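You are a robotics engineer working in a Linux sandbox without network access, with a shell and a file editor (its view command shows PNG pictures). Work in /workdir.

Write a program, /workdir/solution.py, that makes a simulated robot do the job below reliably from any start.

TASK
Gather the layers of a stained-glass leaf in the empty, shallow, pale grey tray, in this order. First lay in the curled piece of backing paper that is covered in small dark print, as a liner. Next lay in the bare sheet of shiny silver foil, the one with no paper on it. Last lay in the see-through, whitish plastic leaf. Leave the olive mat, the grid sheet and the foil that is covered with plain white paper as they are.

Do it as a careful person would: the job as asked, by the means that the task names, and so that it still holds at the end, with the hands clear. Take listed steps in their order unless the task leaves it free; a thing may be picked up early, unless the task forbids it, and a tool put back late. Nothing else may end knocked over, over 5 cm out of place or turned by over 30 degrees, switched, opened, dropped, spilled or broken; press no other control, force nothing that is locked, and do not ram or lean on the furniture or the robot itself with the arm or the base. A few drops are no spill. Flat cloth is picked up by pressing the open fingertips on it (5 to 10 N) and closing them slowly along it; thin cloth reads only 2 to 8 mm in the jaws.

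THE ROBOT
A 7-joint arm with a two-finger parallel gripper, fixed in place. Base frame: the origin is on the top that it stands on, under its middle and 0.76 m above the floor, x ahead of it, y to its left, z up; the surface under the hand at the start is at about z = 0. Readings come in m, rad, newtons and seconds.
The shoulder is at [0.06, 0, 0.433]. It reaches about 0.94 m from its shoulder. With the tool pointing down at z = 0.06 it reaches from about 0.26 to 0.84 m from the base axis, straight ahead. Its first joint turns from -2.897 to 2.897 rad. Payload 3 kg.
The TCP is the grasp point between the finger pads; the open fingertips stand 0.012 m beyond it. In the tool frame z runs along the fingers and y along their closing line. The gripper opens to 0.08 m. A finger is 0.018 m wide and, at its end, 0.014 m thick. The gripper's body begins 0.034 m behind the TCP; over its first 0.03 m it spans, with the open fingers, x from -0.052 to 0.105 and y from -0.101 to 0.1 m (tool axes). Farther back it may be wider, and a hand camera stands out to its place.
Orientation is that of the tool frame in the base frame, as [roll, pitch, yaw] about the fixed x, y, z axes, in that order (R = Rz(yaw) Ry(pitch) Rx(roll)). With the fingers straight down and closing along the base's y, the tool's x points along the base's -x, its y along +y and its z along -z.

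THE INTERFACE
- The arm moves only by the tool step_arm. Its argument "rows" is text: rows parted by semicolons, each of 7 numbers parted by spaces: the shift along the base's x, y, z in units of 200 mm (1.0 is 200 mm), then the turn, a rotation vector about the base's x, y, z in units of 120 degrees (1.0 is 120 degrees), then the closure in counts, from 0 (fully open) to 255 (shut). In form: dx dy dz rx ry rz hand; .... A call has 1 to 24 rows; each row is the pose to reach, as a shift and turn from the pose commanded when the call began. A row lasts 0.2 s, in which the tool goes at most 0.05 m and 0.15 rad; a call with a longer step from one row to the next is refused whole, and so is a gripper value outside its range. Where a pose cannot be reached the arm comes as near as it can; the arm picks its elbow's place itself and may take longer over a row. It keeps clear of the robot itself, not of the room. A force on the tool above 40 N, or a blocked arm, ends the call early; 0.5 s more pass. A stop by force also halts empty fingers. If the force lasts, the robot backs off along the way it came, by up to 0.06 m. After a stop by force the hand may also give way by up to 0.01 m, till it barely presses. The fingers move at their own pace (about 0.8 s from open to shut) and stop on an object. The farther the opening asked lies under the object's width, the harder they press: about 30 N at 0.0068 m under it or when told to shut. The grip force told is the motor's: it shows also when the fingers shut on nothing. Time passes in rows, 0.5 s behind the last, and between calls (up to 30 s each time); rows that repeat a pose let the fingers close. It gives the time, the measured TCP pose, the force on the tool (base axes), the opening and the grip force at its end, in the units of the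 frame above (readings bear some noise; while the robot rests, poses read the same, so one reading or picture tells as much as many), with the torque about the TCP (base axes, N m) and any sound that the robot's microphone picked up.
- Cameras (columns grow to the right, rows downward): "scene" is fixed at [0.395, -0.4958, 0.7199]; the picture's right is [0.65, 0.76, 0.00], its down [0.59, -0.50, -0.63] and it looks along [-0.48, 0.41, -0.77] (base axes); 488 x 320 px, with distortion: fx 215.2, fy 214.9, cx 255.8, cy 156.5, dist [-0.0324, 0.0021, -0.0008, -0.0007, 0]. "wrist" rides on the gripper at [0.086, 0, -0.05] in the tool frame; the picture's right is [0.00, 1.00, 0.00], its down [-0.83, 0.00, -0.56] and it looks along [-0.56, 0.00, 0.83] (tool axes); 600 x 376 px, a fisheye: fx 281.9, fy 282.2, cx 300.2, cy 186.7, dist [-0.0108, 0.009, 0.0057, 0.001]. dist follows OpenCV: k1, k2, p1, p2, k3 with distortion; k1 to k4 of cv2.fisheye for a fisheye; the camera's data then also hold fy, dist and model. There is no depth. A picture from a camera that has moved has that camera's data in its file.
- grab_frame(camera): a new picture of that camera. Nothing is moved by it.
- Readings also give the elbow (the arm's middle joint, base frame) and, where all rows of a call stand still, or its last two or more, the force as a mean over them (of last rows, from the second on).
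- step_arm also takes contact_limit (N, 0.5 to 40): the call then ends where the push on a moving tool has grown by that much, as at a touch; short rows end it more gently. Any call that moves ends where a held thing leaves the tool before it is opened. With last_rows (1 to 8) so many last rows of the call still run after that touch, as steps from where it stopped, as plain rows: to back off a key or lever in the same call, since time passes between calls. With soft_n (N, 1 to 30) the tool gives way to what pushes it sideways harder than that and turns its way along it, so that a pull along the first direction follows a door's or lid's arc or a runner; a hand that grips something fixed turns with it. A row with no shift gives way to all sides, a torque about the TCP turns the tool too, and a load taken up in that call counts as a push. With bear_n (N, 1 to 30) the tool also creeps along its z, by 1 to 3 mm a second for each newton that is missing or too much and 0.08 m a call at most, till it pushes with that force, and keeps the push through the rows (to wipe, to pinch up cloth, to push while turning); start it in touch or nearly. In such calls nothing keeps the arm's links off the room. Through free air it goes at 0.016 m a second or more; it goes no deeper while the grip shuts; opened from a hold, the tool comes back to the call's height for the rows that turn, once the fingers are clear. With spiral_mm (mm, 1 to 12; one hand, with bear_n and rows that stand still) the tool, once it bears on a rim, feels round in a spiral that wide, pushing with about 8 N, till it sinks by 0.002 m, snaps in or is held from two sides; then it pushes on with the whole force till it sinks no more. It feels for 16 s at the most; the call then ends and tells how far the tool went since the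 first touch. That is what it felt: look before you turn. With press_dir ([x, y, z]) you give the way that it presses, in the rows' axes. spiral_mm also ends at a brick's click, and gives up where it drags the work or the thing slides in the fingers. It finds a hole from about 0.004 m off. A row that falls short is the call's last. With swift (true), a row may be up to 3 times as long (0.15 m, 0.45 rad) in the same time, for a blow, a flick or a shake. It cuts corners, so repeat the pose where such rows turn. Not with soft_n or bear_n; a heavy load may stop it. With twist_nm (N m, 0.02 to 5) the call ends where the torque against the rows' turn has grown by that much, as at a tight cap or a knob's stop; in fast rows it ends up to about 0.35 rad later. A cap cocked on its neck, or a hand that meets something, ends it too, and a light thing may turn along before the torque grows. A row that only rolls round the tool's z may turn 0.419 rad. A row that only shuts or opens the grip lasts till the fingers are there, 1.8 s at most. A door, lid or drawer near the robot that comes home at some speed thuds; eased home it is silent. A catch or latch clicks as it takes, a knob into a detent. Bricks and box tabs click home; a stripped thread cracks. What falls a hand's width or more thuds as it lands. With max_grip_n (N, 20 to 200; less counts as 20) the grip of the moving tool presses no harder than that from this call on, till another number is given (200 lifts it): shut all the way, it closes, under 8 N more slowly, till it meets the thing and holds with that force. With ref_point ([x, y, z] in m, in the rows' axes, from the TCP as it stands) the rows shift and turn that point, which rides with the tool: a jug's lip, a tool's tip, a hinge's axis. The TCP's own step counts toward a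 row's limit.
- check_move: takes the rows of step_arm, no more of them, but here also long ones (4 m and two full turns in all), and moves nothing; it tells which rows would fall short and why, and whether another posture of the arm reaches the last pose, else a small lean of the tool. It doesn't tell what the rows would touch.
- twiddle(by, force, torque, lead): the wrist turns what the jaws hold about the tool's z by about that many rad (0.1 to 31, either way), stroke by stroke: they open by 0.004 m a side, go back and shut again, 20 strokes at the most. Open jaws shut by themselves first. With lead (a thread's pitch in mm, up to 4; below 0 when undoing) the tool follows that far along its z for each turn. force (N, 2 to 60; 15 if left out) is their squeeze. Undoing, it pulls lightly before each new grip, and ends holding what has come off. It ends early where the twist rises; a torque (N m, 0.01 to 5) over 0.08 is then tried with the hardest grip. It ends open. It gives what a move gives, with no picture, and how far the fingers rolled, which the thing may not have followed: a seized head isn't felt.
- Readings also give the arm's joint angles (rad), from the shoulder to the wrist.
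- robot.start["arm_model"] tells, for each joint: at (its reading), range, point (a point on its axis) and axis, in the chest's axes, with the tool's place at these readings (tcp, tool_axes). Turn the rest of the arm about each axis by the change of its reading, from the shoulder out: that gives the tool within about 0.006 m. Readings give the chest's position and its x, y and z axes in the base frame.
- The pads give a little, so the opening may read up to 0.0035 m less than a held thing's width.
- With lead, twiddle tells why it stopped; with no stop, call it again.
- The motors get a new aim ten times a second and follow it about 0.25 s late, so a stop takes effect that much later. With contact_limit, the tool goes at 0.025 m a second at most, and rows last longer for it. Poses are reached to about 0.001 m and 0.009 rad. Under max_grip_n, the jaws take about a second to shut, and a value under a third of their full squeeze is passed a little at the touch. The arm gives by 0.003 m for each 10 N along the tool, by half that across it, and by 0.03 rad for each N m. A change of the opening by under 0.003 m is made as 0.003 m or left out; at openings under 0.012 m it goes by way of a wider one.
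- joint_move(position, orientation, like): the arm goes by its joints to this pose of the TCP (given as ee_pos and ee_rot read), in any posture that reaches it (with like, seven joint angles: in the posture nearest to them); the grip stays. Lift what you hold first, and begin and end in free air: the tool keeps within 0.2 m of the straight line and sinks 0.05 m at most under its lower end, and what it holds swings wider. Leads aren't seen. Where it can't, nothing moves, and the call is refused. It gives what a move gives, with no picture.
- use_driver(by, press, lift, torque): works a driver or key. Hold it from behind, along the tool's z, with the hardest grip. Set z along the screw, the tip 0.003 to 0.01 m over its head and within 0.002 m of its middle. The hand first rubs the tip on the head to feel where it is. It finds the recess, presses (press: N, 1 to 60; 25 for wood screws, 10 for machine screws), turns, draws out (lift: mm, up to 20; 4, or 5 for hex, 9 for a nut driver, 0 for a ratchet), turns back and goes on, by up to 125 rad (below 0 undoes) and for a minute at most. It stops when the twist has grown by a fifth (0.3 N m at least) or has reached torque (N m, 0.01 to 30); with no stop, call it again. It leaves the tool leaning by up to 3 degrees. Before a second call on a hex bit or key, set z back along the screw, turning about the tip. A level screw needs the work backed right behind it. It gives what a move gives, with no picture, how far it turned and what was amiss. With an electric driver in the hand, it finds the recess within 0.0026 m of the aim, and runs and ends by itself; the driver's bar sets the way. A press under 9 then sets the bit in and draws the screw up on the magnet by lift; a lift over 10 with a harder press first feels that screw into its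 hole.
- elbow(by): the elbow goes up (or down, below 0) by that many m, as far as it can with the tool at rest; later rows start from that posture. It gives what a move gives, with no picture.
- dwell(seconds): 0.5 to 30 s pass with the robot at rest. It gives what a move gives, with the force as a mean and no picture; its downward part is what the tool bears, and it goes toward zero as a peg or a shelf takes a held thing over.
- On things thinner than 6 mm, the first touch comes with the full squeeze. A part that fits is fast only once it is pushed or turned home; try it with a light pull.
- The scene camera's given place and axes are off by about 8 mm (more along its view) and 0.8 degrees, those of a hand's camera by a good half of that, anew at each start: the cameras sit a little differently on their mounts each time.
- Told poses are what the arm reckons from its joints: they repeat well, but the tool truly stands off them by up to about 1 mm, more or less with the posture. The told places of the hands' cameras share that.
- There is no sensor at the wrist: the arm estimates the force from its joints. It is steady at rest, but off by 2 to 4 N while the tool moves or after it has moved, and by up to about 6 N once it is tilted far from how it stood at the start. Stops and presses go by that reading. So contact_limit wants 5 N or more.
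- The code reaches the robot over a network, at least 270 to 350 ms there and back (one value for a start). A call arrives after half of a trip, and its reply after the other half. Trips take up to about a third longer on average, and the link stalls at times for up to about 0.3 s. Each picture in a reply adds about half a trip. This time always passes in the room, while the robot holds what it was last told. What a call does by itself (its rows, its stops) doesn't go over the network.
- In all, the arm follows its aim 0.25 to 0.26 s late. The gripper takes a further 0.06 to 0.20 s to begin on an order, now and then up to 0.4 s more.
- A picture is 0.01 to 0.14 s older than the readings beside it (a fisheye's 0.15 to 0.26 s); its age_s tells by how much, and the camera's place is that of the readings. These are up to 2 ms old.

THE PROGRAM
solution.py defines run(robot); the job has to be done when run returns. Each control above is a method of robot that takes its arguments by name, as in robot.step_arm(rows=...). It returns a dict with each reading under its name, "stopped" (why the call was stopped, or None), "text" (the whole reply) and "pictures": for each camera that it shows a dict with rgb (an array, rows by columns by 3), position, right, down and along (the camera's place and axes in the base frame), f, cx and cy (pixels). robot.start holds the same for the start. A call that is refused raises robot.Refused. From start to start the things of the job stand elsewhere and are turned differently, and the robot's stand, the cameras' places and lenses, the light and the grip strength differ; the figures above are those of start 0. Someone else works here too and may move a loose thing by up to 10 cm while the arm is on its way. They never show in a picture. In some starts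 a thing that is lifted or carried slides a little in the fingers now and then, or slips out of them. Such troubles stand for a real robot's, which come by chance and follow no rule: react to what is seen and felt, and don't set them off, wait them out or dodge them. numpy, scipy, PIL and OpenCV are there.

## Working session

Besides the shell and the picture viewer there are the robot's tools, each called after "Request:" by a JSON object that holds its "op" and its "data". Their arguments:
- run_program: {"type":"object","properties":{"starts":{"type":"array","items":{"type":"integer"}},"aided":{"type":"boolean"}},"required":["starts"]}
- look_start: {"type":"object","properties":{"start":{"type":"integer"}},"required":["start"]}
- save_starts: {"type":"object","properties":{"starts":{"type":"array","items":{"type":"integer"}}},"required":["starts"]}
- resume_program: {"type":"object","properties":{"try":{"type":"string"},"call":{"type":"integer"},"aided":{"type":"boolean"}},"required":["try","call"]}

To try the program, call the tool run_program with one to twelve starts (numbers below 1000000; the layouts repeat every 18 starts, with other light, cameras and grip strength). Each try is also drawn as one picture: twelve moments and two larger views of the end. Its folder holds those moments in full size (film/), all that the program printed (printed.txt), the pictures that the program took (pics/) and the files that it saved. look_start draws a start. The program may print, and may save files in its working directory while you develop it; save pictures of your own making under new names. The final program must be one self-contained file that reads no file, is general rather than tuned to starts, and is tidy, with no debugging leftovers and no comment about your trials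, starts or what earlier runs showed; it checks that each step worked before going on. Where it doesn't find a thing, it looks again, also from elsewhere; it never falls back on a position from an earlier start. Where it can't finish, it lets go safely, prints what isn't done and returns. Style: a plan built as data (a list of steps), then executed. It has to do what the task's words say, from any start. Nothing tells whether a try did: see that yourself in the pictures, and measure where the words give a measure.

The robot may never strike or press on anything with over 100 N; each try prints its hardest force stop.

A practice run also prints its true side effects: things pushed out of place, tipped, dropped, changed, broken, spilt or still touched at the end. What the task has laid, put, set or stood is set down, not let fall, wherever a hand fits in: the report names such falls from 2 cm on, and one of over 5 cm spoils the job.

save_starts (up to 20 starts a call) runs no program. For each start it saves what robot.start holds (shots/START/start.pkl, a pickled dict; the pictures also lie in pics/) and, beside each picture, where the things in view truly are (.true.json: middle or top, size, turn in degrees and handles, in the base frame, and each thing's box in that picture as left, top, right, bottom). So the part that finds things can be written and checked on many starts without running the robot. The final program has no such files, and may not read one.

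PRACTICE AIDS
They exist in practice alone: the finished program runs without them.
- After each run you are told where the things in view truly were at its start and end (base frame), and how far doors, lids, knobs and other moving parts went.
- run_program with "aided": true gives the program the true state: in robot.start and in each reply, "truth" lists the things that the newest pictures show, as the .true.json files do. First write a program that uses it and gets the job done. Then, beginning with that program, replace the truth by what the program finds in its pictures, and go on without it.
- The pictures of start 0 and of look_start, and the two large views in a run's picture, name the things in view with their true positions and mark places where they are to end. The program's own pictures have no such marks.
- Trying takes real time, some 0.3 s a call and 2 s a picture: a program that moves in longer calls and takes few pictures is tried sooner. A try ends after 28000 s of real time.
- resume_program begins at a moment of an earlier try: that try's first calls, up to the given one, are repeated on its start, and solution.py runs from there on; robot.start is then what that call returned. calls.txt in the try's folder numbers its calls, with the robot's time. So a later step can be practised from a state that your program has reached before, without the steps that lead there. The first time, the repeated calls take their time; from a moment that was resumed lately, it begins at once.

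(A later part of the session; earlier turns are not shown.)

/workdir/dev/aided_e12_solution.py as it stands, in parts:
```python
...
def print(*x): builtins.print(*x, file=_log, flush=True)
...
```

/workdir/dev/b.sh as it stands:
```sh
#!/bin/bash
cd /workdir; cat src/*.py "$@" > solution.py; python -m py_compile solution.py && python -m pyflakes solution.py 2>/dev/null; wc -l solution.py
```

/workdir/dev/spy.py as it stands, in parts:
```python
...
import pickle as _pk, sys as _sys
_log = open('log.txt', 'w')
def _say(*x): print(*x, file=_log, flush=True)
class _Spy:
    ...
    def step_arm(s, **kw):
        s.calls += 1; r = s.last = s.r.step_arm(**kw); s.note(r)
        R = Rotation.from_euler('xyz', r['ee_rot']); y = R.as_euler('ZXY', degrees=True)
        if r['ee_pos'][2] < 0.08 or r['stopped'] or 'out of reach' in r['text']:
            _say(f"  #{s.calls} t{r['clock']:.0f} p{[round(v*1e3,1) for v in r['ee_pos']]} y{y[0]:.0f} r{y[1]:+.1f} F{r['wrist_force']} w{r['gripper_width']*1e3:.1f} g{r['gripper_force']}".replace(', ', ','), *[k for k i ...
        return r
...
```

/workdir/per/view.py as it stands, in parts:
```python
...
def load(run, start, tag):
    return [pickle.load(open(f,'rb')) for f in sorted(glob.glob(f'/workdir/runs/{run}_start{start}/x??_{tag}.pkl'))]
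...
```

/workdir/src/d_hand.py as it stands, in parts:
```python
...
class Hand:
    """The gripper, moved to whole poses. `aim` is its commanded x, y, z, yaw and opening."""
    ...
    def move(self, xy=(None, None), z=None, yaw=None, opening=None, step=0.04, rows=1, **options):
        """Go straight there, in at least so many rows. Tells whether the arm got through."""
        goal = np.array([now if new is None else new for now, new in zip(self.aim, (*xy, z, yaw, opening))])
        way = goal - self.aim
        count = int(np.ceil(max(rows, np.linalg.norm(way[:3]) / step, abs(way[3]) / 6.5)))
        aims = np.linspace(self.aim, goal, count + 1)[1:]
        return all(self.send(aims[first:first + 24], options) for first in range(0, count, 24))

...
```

View /tmp/m.png

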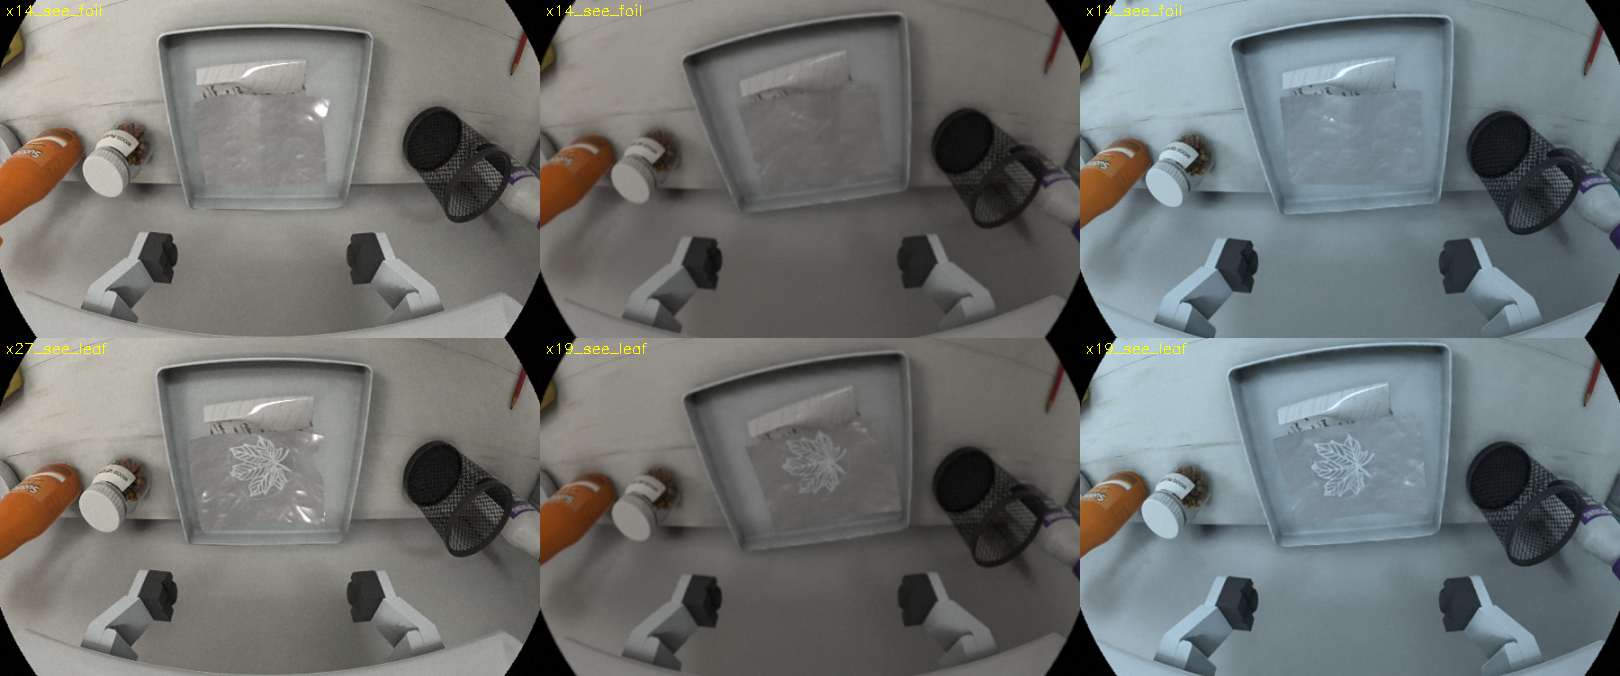

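```bash
cd /workdir; cat > dev/probe3.py <<'E'
def run(robot):
    h=Hand(robot); s=robot.start
    print(s['ee_pos'], s['joint angles'], s['elbow'])
    for j in s['arm_model']['joints'] if 'joints' in s.get('arm_model',{}) else []: print(j)
    h.move(z=0.12)
    for x,z,yaw in ((0.25,0.10,90),(0.25,0.17,90),(0.22,0.10,90),(0.28,0.10,90),(0.25,0.06,90),(0.25,0.10,75),(0.25,0.10,105)):
        h.move((x,0.50),z,yaw)
        out=[]
        for y in np.arange(0.515,0.575,0.005):
            ok=h.move((x,y),step=0.0025,contact_limit=10)
            r=h.reading
            out.append(f"{r['ee_pos'][1]*1e3:.1f}:{r['wrist_force'][1]}")
            if not ok: break
        print(x,z,yaw,' '.join(out),r['stopped'] and r['stopped'][:80], r['joint angles'], r['elbow'])
        h.move((x,0.50))
E
dev/b.sh dev/probe3.py; python - <<'E'
import pickle,pprint
s=pickle.load(open('/workdir/shots/233/start.pkl','rb')); pprint.pprint(s['arm_model'])
E
```

```text
978 solution.py
{'at': [0.49794, 0.14347, 0.00401, 2.37278, -0.00122, 0.62448, 0.50231],
 'axis': [[0.0, 0.0, 1.0],
          [-0.4775, 0.8786, 0.0],
          [0.1257, 0.0683, 0.9897],
          [-0.4811, 0.8767, 0.0006],
          [0.5129, 0.282, -0.8108],
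          [-0.4819, 0.8762, -0.0001],
          [0.0008, 0.0003, -1.0]],
 'point': [[0.06, 0.0, 0.0],
           [0.06, 0.0, 0.0],
           [0.0997, 0.0216, 0.3128],
           [0.1713, 0.0609, 0.301],
           [0.4269, 0.2013, 0.0379],
           [0.4269, 0.2013, 0.0379],
           [0.5041, 0.2438, -0.069]],
 'range': [[-2.86234, 2.86234],
           [-1.72788, 1.72788],
           [-2.86234, 2.86234],
           [0.10472, 3.03687],
           [-2.86234, 2.86234],
           [-0.57596, 3.12414],
           [-3.64774, 2.07694]],
 'slides': [False, False, False, False, False, False, False],
 'tcp': [0.5042, 0.2438, -0.169],
 'tool_axes': [[-1.0, -0.0005, -0.0008],
               [-0.0005, 1.0, 0.0003],
               [0.0008, 0.0003, -1.0]]}
```

Request:
{"op": "resume_program", "data": {"try": "028_start233", "call": 44}}

```text
start 233: the program ran to its end; ended at 204 s after 69 calls; force stops 0; side effects: none; picture: runs/029_start233/film.png
truly, at the start (base frame, m): printed backing paper middle [0.298, 0.115, 0.004], its own corners [[0.289, 0.068, 0.01], [0.357, 0.069, 0.001], [0.356, 0.163, 0.0], [0.287, 0.162, 0.01]], 77% lying open; marker tray middle [0.243, 0.524, 0.011], turned -89.0 degrees; flat foil piece middle [0.58, 0.05, 0.0], its own corners [[0.514, -0.005, 0.0], [0.653, 0.005, 0.0], [0.646, 0.105, 0.0], [0.507, 0.095, 0.0]], 100% lying open; uncolored acetate leaf middle [0.135, 0.352, 0.0], its own corners [[0.101, 0.343, 0.0], [0.145, 0.317, 0.0], [0.164, 0.36, 0.0], [0.127, 0.386, 0.0]], 100% lying open; marker middle [0.475, 0.211, 0.007], turned -176.0 degrees; brush tip cap middle [0.457, 0.215, 0.007], turned 9.0 degrees; fine tip cap middle [0.47, 0.288, 0.007], turned -176.0 degrees; marker middle [0.449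, 0.26, 0.007], turned 9.0 degrees; brush tip cap middle [0.478, 0.166, 0.007], turned -176.0 degrees; marker middle [0.413, 0.258, 0.008], turned 176.0 degrees; brush tip cap middle [0.41, 0.213, 0.008], turned 176.0 degrees; card with a powdered leaf middle [0.585, 0.225, 0.0], its own corners [[0.635, 0.149, 0.0], [0.64, 0.297, 0.0], [0.535, 0.301, 0.0], [0.53, 0.153, 0.0]], 100% lying open; fine tip cap middle [0.437, 0.336, 0.007], turned 9.0 degrees; marker middle [0.384, 0.224, 0.008], turned 5.0 degrees; fine tip cap middle [0.397, 0.3, 0.008], turned 28.0 degrees; fine tip cap middle [0.419, 0.335, 0.007], turned 176.0 degrees
truly, at the end (base frame, m): printed backing paper middle [0.246, 0.511, 0.007], its own corners [[0.291, 0.487, 0.004], [0.292, 0.571, 0.004], [0.198, 0.571, 0.004], [0.202, 0.502, 0.005]], 76% lying open; marker tray middle [0.243, 0.524, 0.011], turned -89.0 degrees; flat foil piece middle [0.58, 0.05, 0.0], its own corners [[0.514, -0.005, 0.0], [0.653, 0.005, 0.0], [0.646, 0.105, 0.0], [0.507, 0.095, 0.0]], 100% lying open; uncolored acetate leaf middle [0.135, 0.352, 0.0], its own corners [[0.101, 0.343, 0.0], [0.145, 0.317, 0.0], [0.164, 0.36, 0.0], [0.127, 0.386, 0.0]], 100% lying open; lid middle [0.39, 0.54, 0.066], turned 0.0 degrees; bead jar middle [0.39, 0.54, 0.034], turned 0.0 degrees; bone folder middle [0.263, 0.34, 0.003], turned 8.0 degrees; pen pot middle [0.05, 0.535, 0.049], turned 0.0 degrees; alcohol spray bottle middle [0.5, 0.54, 0.112], turned 0.0 degrees; marker middle [0.413, 0.258, 0.008], turned 176.0 degrees; glue bottle middle [-0.05, 0.55, 0.088], turned 0.0 degrees; marker middle [0.384, 0.224, 0.008], turned 107.0 degrees; marker middle [0.449, 0.26, 0.007], turned 9.0 degrees; brush tip cap middle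 [0.41, 0.213, 0.008], turned 176.0 degrees; sponge middle [0.575, 0.385, 0.016]; brush tip cap middle [0.377, 0.179, 0.008], turned -110.0 degrees
truly, parts that move: alcohol spray bottle trigger turns from 0 (shut) to 20 (open) degrees: -0 at the start, -0 to -0 on the way, -0 at the end; heat tool switch turns from -12 (shut) to 12 (open) degrees: -12 at the start, -12 to -12 on the way, -12 at the end
[0.581, 0.0407, 0.1704] [-1.915, -0.888, 2.032, 2.213, 1.169, 0.86, -2.238] [0.2201, 0.2281, 0.6039]
0.25 0.1 90 515.6:-1.8 520.5:-1.7 525.1:-0.7 530.3:-1.0 535.4:-0.6 540.1:-0.1 544.2:0.0 544.1:0.1 stopped in row 2: the arm was blocked (forearm on something outside); the comman [-1.042, -0.988, 2.299, 1.974, 1.131, 0.752, -1.019] [-0.0349, 0.2851, 0.5608]
0.25 0.17 90 514.7:-1.7 519.3:-1.8 524.8:-1.5 530.0:-1.2 534.6:-1.1 539.7:-0.7 544.5:-0.2 549.9:0.2 551.8:0.6 stopped in row 3: the arm was blocked (forearm on something outside); the comman [-0.958, -0.878, 2.169, 2.009, 1.009, 0.846, -0.951] [-0.0411, 0.263, 0.5991]
0.22 0.1 90 515.0:-1.0 520.4:-1.7 524.9:-1.1 529.9:-1.4 534.4:-0.5 539.8:-0.9 544.2:-1.0 548.6:-1.1 548.7:-1.1 stopped in row 2: the arm was blocked (forearm on something outside); the comman [-0.984, -0.979, 2.297, 1.988, 1.133, 0.752, -0.972] [-0.051, 0.278, 0.5641]
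0.28 0.1 90 514.9:-0.9 519.7:-0.9 524.8:-1.2 530.1:-1.6 534.5:-0.8 538.0:-1.1 stopped in row 3: the arm was blocked (forearm on something outside); the comman [-1.091, -1.009, 2.285, 1.951, 1.14, 0.778, -1.07] [-0.0211, 0.2909, 0.5562]
0.25 0.06 90 514.7:0.2 519.9:0.2 525.1:-0.9 529.8:-0.3 534.6:0.1 538.7:0.0 538.6:0.3 stopped in row 2: the arm was blocked (forearm on something outside); the comman [-1.079, -1.066, 2.353, 1.936, 1.208, 0.726, -1.061] [-0.0318, 0.2958, 0.5352]
0.25 0.1 75 515.2:-0.4 520.3:0.3 525.0:-0.3 530.1:-0.1 534.5:-0.3 539.6:-0.2 541.5:0.4 stopped in row 3: the arm was blocked (forearm on something outside); the comman [-1.012, -1.014, 2.264, 1.977, 1.173, 0.784, -0.784] [-0.0431, 0.285, 0.5559]
0.25 0.1 105 514.6:0.2 520.2:0.6 525.1:0.7 530.2:0.3 535.0:0.3 540.1:0.1 544.1:0.0 543.9:0.3 stopped in row 2: the arm was blocked (forearm on something outside); the comman [-1.049, -0.983, 2.304, 1.974, 1.127, 0.752, -1.285] [-0.0328, 0.2852, 0.562]
```

View /workdir/runs/029_start233/film.png

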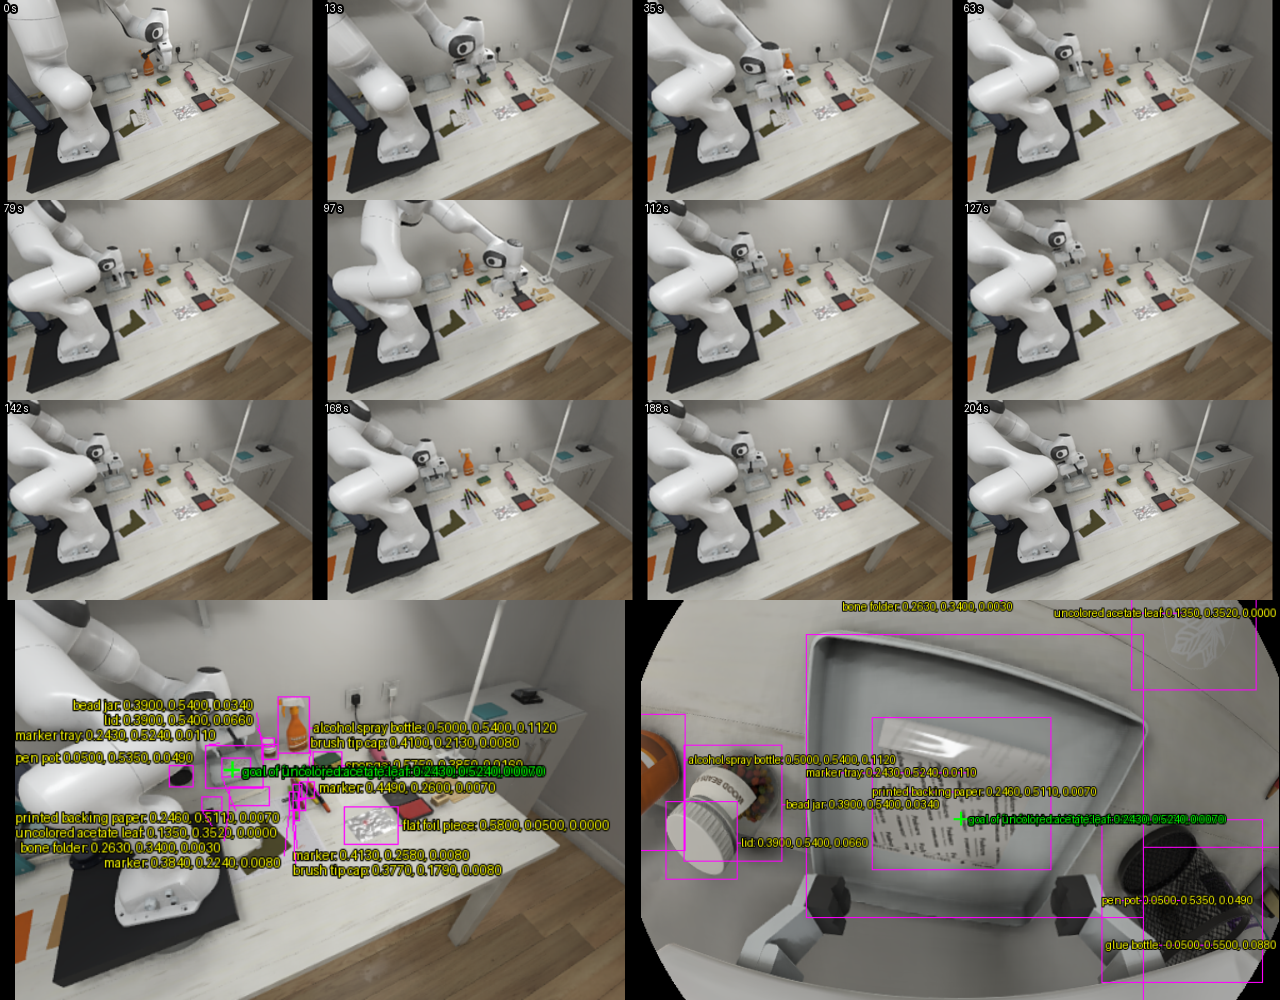

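View /workdir/start0/pics/000_scene.png

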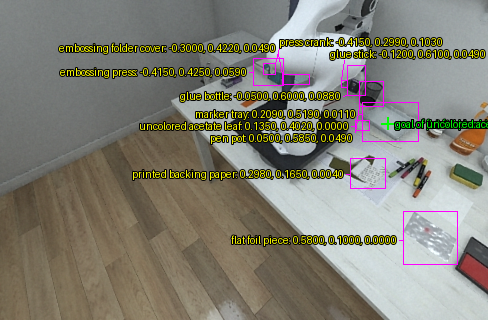

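```bash
cd /workdir; cat > dev/probe3.py <<'E'
def run(robot):
    h=Hand(robot); s=robot.start
    print(s['ee_pos'], s['joint angles'], s['elbow'])
    h.move(z=0.12)
    def elbow():
        r=h.reading=robot.elbow(by=0.3); print('elbow', r['stopped'], r['clock'], r['ee_pos'], r['joint angles'], r['elbow'], r['text'][:200].replace('\n',' | '))
    elbow()
    for n,(x,z,yaw) in enumerate(((0.25,0.10,90),(0.25,0.10,90),(0.28,0.06,90))):
        h.move((x,0.50),z,yaw)
        print(h.reading['clock'], h.reading['joint angles'], h.reading['elbow'])
        if n==1: elbow()
        out=[]
        for y in np.arange(0.535,0.6,0.005):
            ok=h.move((x,y),step=0.0025,contact_limit=10)
            r=h.reading
            out.append(f"{r['ee_pos'][1]*1e3:.1f}:{r['wrist_force'][1]}")
            if not ok: break
        print(x,z,yaw,' '.join(out),r['stopped'] and r['stopped'][:80], r['joint angles'], r['elbow'])
        h.move((x,0.50))
E
dev/b.sh dev/probe3.py
```

```text
982 solution.py
```

Request:
{"op": "resume_program", "data": {"try": "028_start233", "call": 44}}

```text
start 233: the program ran to its end; ended at 150 s after 29 calls; force stops 0; side effects: none; picture: runs/030_start233/film.png
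truly, at the start (base frame, m): printed backing paper middle [0.298, 0.115, 0.004], its own corners [[0.289, 0.068, 0.01], [0.357, 0.069, 0.001], [0.356, 0.163, 0.0], [0.287, 0.162, 0.01]], 77% lying open; marker tray middle [0.243, 0.524, 0.011], turned -89.0 degrees; flat foil piece middle [0.58, 0.05, 0.0], its own corners [[0.514, -0.005, 0.0], [0.653, 0.005, 0.0], [0.646, 0.105, 0.0], [0.507, 0.095, 0.0]], 100% lying open; uncolored acetate leaf middle [0.135, 0.352, 0.0], its own corners [[0.101, 0.343, 0.0], [0.145, 0.317, 0.0], [0.164, 0.36, 0.0], [0.127, 0.386, 0.0]], 100% lying open; marker middle [0.475, 0.211, 0.007], turned -176.0 degrees; brush tip cap middle [0.457, 0.215, 0.007], turned 9.0 degrees; fine tip cap middle [0.47, 0.288, 0.007], turned -176.0 degrees; marker middle [0.449, 0.26, 0.007], turned 9.0 degrees; brush tip cap middle [0.478, 0.166, 0.007], turned -176.0 degrees; marker middle [0.413, 0.258, 0.008], turned 176.0 degrees; brush tip cap middle [0.41, 0.213, 0.008], turned 176.0 degrees; card with a powdered leaf middle [0.585, 0.225, 0.0], its own corners [[0.635, 0.149, 0.0], [0.64, 0.297, 0.0], [0.535, 0.301, 0.0], [0.53, 0.153, 0.0]], 100% lying open; fine tip cap middle [0.437, 0.336, 0.007], turned 9.0 degrees; marker middle [0.384, 0.224, 0.008], turned 5.0 degrees; fine tip cap middle [0.397, 0.3, 0.008], turned 28.0 degrees; fine tip cap middle [0.419, 0.335, 0.007], turned 176.0 degrees
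truly, at the end (base frame, m): printed backing paper middle [0.246, 0.511, 0.007], its own corners [[0.291, 0.487, 0.004], [0.292, 0.571, 0.004], [0.198, 0.571, 0.004], [0.202, 0.502, 0.005]], 76% lying open; marker tray middle [0.243, 0.524, 0.011], turned -89.0 degrees; flat foil piece middle [0.58, 0.05, 0.0], its own corners [[0.514, -0.005, 0.0], [0.653, 0.005, 0.0], [0.646, 0.105, 0.0], [0.507, 0.095, 0.0]], 100% lying open; uncolored acetate leaf middle [0.135, 0.352, 0.0], its own corners [[0.101, 0.343, 0.0], [0.145, 0.317, 0.0], [0.164, 0.36, 0.0], [0.127, 0.386, 0.0]], 100% lying open; lid middle [0.39, 0.54, 0.066], turned 0.0 degrees; bead jar middle [0.39, 0.54, 0.034], turned 0.0 degrees; bone folder middle [0.263, 0.34, 0.003], turned 8.0 degrees; alcohol spray bottle middle [0.5, 0.54, 0.112], turned 0.0 degrees; pen pot middle [0.05, 0.535, 0.049], turned 0.0 degrees; marker middle [0.413, 0.258, 0.008], turned 176.0 degrees; marker middle [0.449, 0.26, 0.007], turned 9.0 degrees; marker middle [0.384, 0.224, 0.008], turned 107.0 degrees; sponge middle [0.575, 0.385, 0.016]; brush tip cap middle [0.41, 0.213, 0.008], turned 176.0 degrees; glue bottle middle [-0.05, 0.55, 0.088], turned 0.0 degrees; brush tip cap middle [0.377, 0.179, 0.008], turned -110.0 degrees
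[0.581, 0.0407, 0.1704] [-1.915, -0.888, 2.032, 2.213, 1.169, 0.86, -2.238] [0.2201, 0.2281, 0.6039]
elbow None 104.0 [0.5812, 0.041, 0.1201] [-2.519, -0.611, 2.676, 2.241, 0.674, 0.419, -1.962] [0.2781, 0.111, 0.6499] clock: 104.0 | ee_pos: [0.5812, 0.041, 0.1201] | ee_rot: [-3.135, -0.002, -1.574] | wrist_force: [0.3, 0.0, 0.6] | ft_torque: [-0.26, -0.09, 0.13] | gripper_width: 0.0799 | gripper_force: 0.1 | joint angles: [-2.51
107.8 [-1.244, -0.757, 2.539, 2.147, 0.899, 0.51, -0.962] [0.0189, 0.2682, 0.6161]
0.25 0.1 90 535.0:-0.6 540.1:-0.4 545.2:0.0 550.9:0.1 555.1:-0.2 560.5:-1.1 562.7:-0.9 stopped in row 3: the arm was blocked (forearm on something outside); the comman [-1.255, -0.867, 2.522, 1.937, 0.85, 0.62, -0.86] [0.0171, 0.2851, 0.586]
122.5 [-1.23, -0.764, 2.524, 2.143, 0.913, 0.527, -0.972] [0.016, 0.2681, 0.6151]
elbow None 123.8 [0.2502, 0.5002, 0.1001] [-1.454, -0.674, 2.735, 2.175, 0.642, 0.415, -0.805] [0.062, 0.2578, 0.633] clock: 123.8 | ee_pos: [0.2502, 0.5002, 0.1001] | ee_rot: [-3.138, -0.007, -1.576] | wrist_force: [-0.1, 0.9, 0.7] | ft_torque: [-0.08, -0.13, 0.03] | gripper_width: 0.0799 | gripper_force: 0.1 | joint angles: [-1.
0.25 0.1 90 535.1:-0.9 540.6:-0.7 544.7:-0.5 550.4:0.3 555.0:0.1 559.4:-0.7 563.5:-0.5 563.4:-0.3 stopped in row 2: the arm was blocked (forearm on something outside); the comman [-1.272, -0.86, 2.539, 1.932, 0.822, 0.62, -0.841] [0.021, 0.2851, 0.5879]
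140.0 [-1.333, -0.885, 2.576, 2.046, 1.007, 0.518, -1.086] [0.0347, 0.291, 0.579]
0.28 0.06 90 535.5:0.7 540.3:0.8 545.0:-0.1 548.7:0.3 548.8:0.3 stopped in row 2: the arm was blocked (forearm on something outside); the comman [-1.328, -0.965, 2.55, 1.888, 0.953, 0.6, -0.981] [0.0329, 0.3008, 0.5569]
```

```bash
cd /workdir; python - <<'E'
s=open('dev/spy.py').read()
s=s.replace("        R = Rotation.from_euler('xyz', r['ee_rot']);","        print(s.calls, s.tag, [round(v*1e3) for v in r['ee_pos']], round(Rotation.from_euler('xyz', r['ee_rot']).as_euler('ZXY', degrees=True)[0]), np.round(r['joint angles'],2).tolist(), np.round(r['elbow'],2).tolist(), file=_q, flush=True)\n        R = Rotation.from_euler('xyz', r['ee_rot']);")
s=s.replace("_log = open('log.txt', 'w')","_log = open('log.txt', 'w'); _q = open('q.txt', 'w')")
open('dev/spy.py','w').write(s)
E
cat > dev/tw4.py <<'E'

_b4 = _build
def _build(bench): return _b4(bench)[:10]
E
dev/b.sh dev/spy.py dev/tw4.py
```

```text
1030 solution.py
```

Request:
{"op": "run_program", "data": {"starts": [233,200,235], "aided": true}}

```text
start 233: the program ran to its end; ended at 92 s after 46 calls; force stops 0; side effects: none; picture: runs/031_start233/film.png
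truly, at the start (base frame, m): printed backing paper middle [0.298, 0.115, 0.004], its own corners [[0.289, 0.068, 0.01], [0.357, 0.069, 0.001], [0.356, 0.163, 0.0], [0.287, 0.162, 0.01]], 77% lying open; marker tray middle [0.243, 0.524, 0.011], turned -89.0 degrees; flat foil piece middle [0.58, 0.05, 0.0], its own corners [[0.514, -0.005, 0.0], [0.653, 0.005, 0.0], [0.646, 0.105, 0.0], [0.507, 0.095, 0.0]], 100% lying open; uncolored acetate leaf middle [0.135, 0.352, 0.0], its own corners [[0.101, 0.343, 0.0], [0.145, 0.317, 0.0], [0.164, 0.36, 0.0], [0.127, 0.386, 0.0]], 100% lying open; marker middle [0.475, 0.211, 0.007], turned -176.0 degrees; brush tip cap middle [0.457, 0.215, 0.007], turned 9.0 degrees; fine tip cap middle [0.47, 0.288, 0.007], turned -176.0 degrees; marker middle [0.449, 0.26, 0.007], turned 9.0 degrees; brush tip cap middle [0.478, 0.166, 0.007], turned -176.0 degrees; marker middle [0.413, 0.258, 0.008], turned 176.0 degrees; brush tip cap middle [0.41, 0.213, 0.008], turned 176.0 degrees; card with a powdered leaf middle [0.585, 0.225, 0.0], its own corners [[0.635, 0.149, 0.0], [0.64, 0.297, 0.0], [0.535, 0.301, 0.0], [0.53, 0.153, 0.0]], 100% lying open; fine tip cap middle [0.437, 0.336, 0.007], turned 9.0 degrees; marker middle [0.384, 0.224, 0.008], turned 5.0 degrees; fine tip cap middle [0.397, 0.3, 0.008], turned 28.0 degrees; fine tip cap middle [0.419, 0.335, 0.007], turned 176.0 degrees
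truly, at the end (base frame, m): printed backing paper middle [0.246, 0.512, 0.007], its own corners [[0.294, 0.484, 0.005], [0.29, 0.574, 0.004], [0.196, 0.57, 0.004], [0.203, 0.501, 0.004]], 77% lying open; marker tray middle [0.243, 0.524, 0.011], turned -89.0 degrees; flat foil piece middle [0.58, 0.05, 0.0], its own corners [[0.514, -0.005, 0.0], [0.653, 0.005, 0.0], [0.646, 0.105, 0.0], [0.507, 0.095, 0.0]], 100% lying open; uncolored acetate leaf middle [0.135, 0.352, 0.0], its own corners [[0.101, 0.343, 0.0], [0.145, 0.317, 0.0], [0.164, 0.36, 0.0], [0.127, 0.386, 0.0]], 100% lying open; ink pad middle [0.73, 0.075, 0.008], turned 0.0 degrees; brush tip cap middle [0.478, 0.166, 0.007], turned -176.0 degrees; card with a powdered leaf middle [0.585, 0.225, 0.0], its own corners [[0.635, 0.149, 0.0], [0.64, 0.297, 0.0], [0.535, 0.301, 0.0], [0.53, 0.153, 0.0]], 100% lying open; marker middle [0.475, 0.211, 0.007], turned -176.0 degrees; brush tip cap middle [0.457, 0.215, 0.007], turned 9.0 degrees; brush tip cap middle [0.41, 0.213, 0.008], turned 176.0 degrees; felt ink dauber middle [0.83, 0.11, 0.032], turned 0.0 degrees; brush tip cap middle [0.377, 0.179, 0.008], turned 166.0 degrees; wood block stamp middle [0.835, 0.04, 0.014], turned 6.0 degrees; marker middle [0.449, 0.26, 0.007], turned 9.0 degrees; fine tip cap middle [0.47, 0.288, 0.007], turned -176.0 degrees; marker middle [0.384, 0.224, 0.008], turned 160.0 degrees
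truly, parts that move: alcohol spray bottle trigger turns from 0 (shut) to 20 (open) degrees: -0 at the start, -0 to -0 on the way, -0 at the end
The paper, the foil and the leaf lie in the tray.

start 200: the program ran to its end; ended at 98 s after 46 calls; force stops 0; side effects: none; picture: runs/031_start200/film.png
truly, at the start (base frame, m): printed backing paper middle [0.298, 0.165, 0.004], its own corners [[0.289, 0.118, 0.01], [0.357, 0.119, 0.001], [0.356, 0.213, 0.0], [0.287, 0.212, 0.01]], 77% lying open; marker tray middle [0.224, 0.564, 0.011], turned -170.0 degrees; flat foil piece middle [0.58, 0.1, 0.0], its own corners [[0.514, 0.045, 0.0], [0.653, 0.055, 0.0], [0.646, 0.155, 0.0], [0.507, 0.145, 0.0]], 100% lying open; uncolored acetate leaf middle [0.135, 0.402, 0.0], its own corners [[0.101, 0.393, 0.0], [0.145, 0.367, 0.0], [0.164, 0.41, 0.0], [0.127, 0.436, 0.0]], 100% lying open; brush tip cap middle [0.377, 0.229, 0.008], turned -23.0 degrees; brush tip cap middle [0.41, 0.263, 0.008], turned 176.0 degrees; marker middle [0.384, 0.274, 0.008], turned 5.0 degrees; marker middle [0.413, 0.308, 0.008], turned 176.0 degrees; brush tip cap middle [0.457, 0.265, 0.007], turned 9.0 degrees; marker middle [0.449, 0.31, 0.007], turned 9.0 degrees; marker middle [0.475, 0.261, 0.007], turned -176.0 degrees; fine tip cap middle [0.397, 0.35, 0.008], turned 28.0 degrees; brush tip cap middle [0.478, 0.216, 0.007], turned -176.0 degrees; fine tip cap middle [0.47, 0.338, 0.007], turned -176.0 degrees; fine tip cap middle [0.419, 0.385, 0.007], turned 176.0 degrees; fine tip cap middle [0.437, 0.386, 0.007], turned 9.0 degrees
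truly, at the end (base frame, m): printed backing paper middle [0.225, 0.551, 0.007], its own corners [[0.276, 0.537, 0.004], [0.256, 0.62, 0.004], [0.165, 0.598, 0.004], [0.185, 0.532, 0.005]], 78% lying open; marker tray middle [0.224, 0.564, 0.011], turned -170.0 degrees; flat foil piece middle [0.58, 0.1, 0.0], its own corners [[0.514, 0.045, 0.0], [0.653, 0.055, 0.0], [0.646, 0.155, 0.0], [0.507, 0.145, 0.0]], 100% lying open; uncolored acetate leaf middle [0.135, 0.402, 0.0], its own corners [[0.101, 0.393, 0.0], [0.145, 0.367, 0.0], [0.164, 0.41, 0.0], [0.127, 0.436, 0.0]], 100% lying open; ink pad middle [0.73, 0.125, 0.008], turned 0.0 degrees; brush tip cap middle [0.478, 0.216, 0.007], turned -176.0 degrees; card with a powdered leaf middle [0.585, 0.275, 0.0], its own corners [[0.635, 0.199, 0.0], [0.64, 0.347, 0.0], [0.535, 0.351, 0.0], [0.53, 0.203, 0.0]], 100% lying open; marker middle [0.475, 0.261, 0.007], turned -176.0 degrees; brush tip cap middle [0.457, 0.265, 0.007], turned 9.0 degrees; brush tip cap middle [0.41, 0.263, 0.008], turned 176.0 degrees; brush tip cap middle [0.377, 0.229, 0.008], turned -93.0 degrees; felt ink dauber middle [0.83, 0.16, 0.032], turned 0.0 degrees; wood block stamp middle [0.835, 0.09, 0.014], turned 6.0 degrees; marker middle [0.449, 0.31, 0.007], turned 9.0 degrees; fine tip cap middle [0.47, 0.338, 0.007], turned -176.0 degrees; marker middle [0.384, 0.274, 0.008], turned 64.0 degrees
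truly, parts that move: alcohol spray bottle trigger turns from 0 (shut) to 20 (open) degrees: -0 at the start, -0 to -0 on the way, -0 at the end
The paper, the foil and the leaf lie in the tray.

start 235: the program ran to its end; ended at 99 s after 47 calls; force stops 0; side effects: none; picture: runs/031_start235/film.png
truly, at the start (base frame, m): printed backing paper middle [0.298, 0.115, 0.004], its own corners [[0.289, 0.068, 0.01], [0.357, 0.069, 0.001], [0.356, 0.163, 0.0], [0.287, 0.162, 0.01]], 77% lying open; marker tray middle [0.2, 0.505, 0.011], turned 94.0 degrees; flat foil piece middle [0.58, 0.05, 0.0], its own corners [[0.514, -0.005, 0.0], [0.653, 0.005, 0.0], [0.646, 0.105, 0.0], [0.507, 0.095, 0.0]], 100% lying open; uncolored acetate leaf middle [0.135, 0.352, 0.0], its own corners [[0.101, 0.343, 0.0], [0.145, 0.317, 0.0], [0.164, 0.36, 0.0], [0.127, 0.386, 0.0]], 100% lying open; embossing folder cover middle [-0.3, 0.372, 0.049], turned to -0.0 degrees (shut 0.0, open 99.0); press bed middle [-0.3, 0.375, 0.04], slid to 0.0 (shut 0.0, open 0.23); glue stick middle [-0.12, 0.56, 0.049], turned 0.0 degrees; glue bottle middle [-0.05, 0.55, 0.088], turned 0.0 degrees; tape dispenser middle [-0.27, 0.545, 0.036], turned 0.0 degrees; pencil middle [-0.07, 0.35, 0.004], turned 80.0 degrees; press roller middle [-0.415, 0.375, 0.071], turned to 0.0 degrees (shut 0.0, open 360.0); eraser middle [-0.12, 0.235, 0.006], turned 15.0 degrees; embossing press middle [-0.415, 0.375, 0.059], turned 0.0 degrees; press crank middle [-0.415, 0.249, 0.103], turned to 0.0 degrees (shut 0.0, open 360.0); pen pot middle [0.05, 0.535, 0.049], turned 0.0 degrees; stapler arm middle [-0.479, 0.55, 0.041], turned to -0.0 degrees (shut 0.0, open 9.0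)
truly, at the end (base frame, m): printed backing paper middle [0.197, 0.492, 0.007], its own corners [[0.247, 0.468, 0.005], [0.237, 0.557, 0.004], [0.143, 0.546, 0.004], [0.155, 0.478, 0.004]], 77% lying open; marker tray middle [0.23, 0.503, 0.011], turned 93.0 degrees; flat foil piece middle [0.58, 0.05, 0.0], its own corners [[0.514, -0.005, 0.0], [0.653, 0.005, 0.0], [0.646, 0.105, 0.0], [0.507, 0.095, 0.0]], 100% lying open; uncolored acetate leaf middle [0.135, 0.352, 0.0], its own corners [[0.101, 0.343, 0.0], [0.145, 0.317, 0.0], [0.164, 0.36, 0.0], [0.127, 0.386, 0.0]], 100% lying open; ink pad middle [0.73, 0.075, 0.008], turned 0.0 degrees; brush tip cap middle [0.478, 0.166, 0.007], turned -176.0 degrees; card with a powdered leaf middle [0.585, 0.225, 0.0], its own corners [[0.635, 0.149, 0.0], [0.64, 0.297, 0.0], [0.535, 0.301, 0.0], [0.53, 0.153, 0.0]], 100% lying open; marker middle [0.475, 0.211, 0.007], turned -176.0 degrees; brush tip cap middle [0.457, 0.215, 0.007], turned 9.0 degrees; brush tip cap middle [0.41, 0.213, 0.008], turned 176.0 degrees; brush tip cap middle [0.377, 0.179, 0.008], turned -118.0 degrees; felt ink dauber middle [0.83, 0.11, 0.032], turned 0.0 degrees; wood block stamp middle [0.835, 0.04, 0.014], turned 6.0 degrees; marker middle [0.449, 0.26, 0.007], turned 9.0 degrees; fine tip cap middle [0.47, 0.288, 0.007], turned -176.0 degrees; marker middle [0.384, 0.224, 0.008], turned 124.0 degrees
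truly, parts that move: embossing folder cover turns from 0 (shut) to 99 (open) degrees: -0 at the start, -0 to -0 on the way, -0 at the end; press bed slides from 0 (shut) to 230 (open) mm: 0 at the start, 0 to 0 on the way, 0 at the end; press roller turns from 0 (shut) to 360 (open) degrees: 0 at the start, 0 to 0 on the way, 0 at the end; press crank turns from 0 (shut) to 360 (open) degrees: 0 at the start, 0 to 0 on the way, 0 at the end; stapler arm turns from 0 (shut) to 9 (open) degrees: -0 at the start, -0 to -0 on the way, -0 at the end; alcohol spray bottle trigger turns from 0 (shut) to 20 (open) degrees: -0 at the start, -0 to -0 on the way, -0 at the end
The paper, the foil and the leaf lie in the tray.
```

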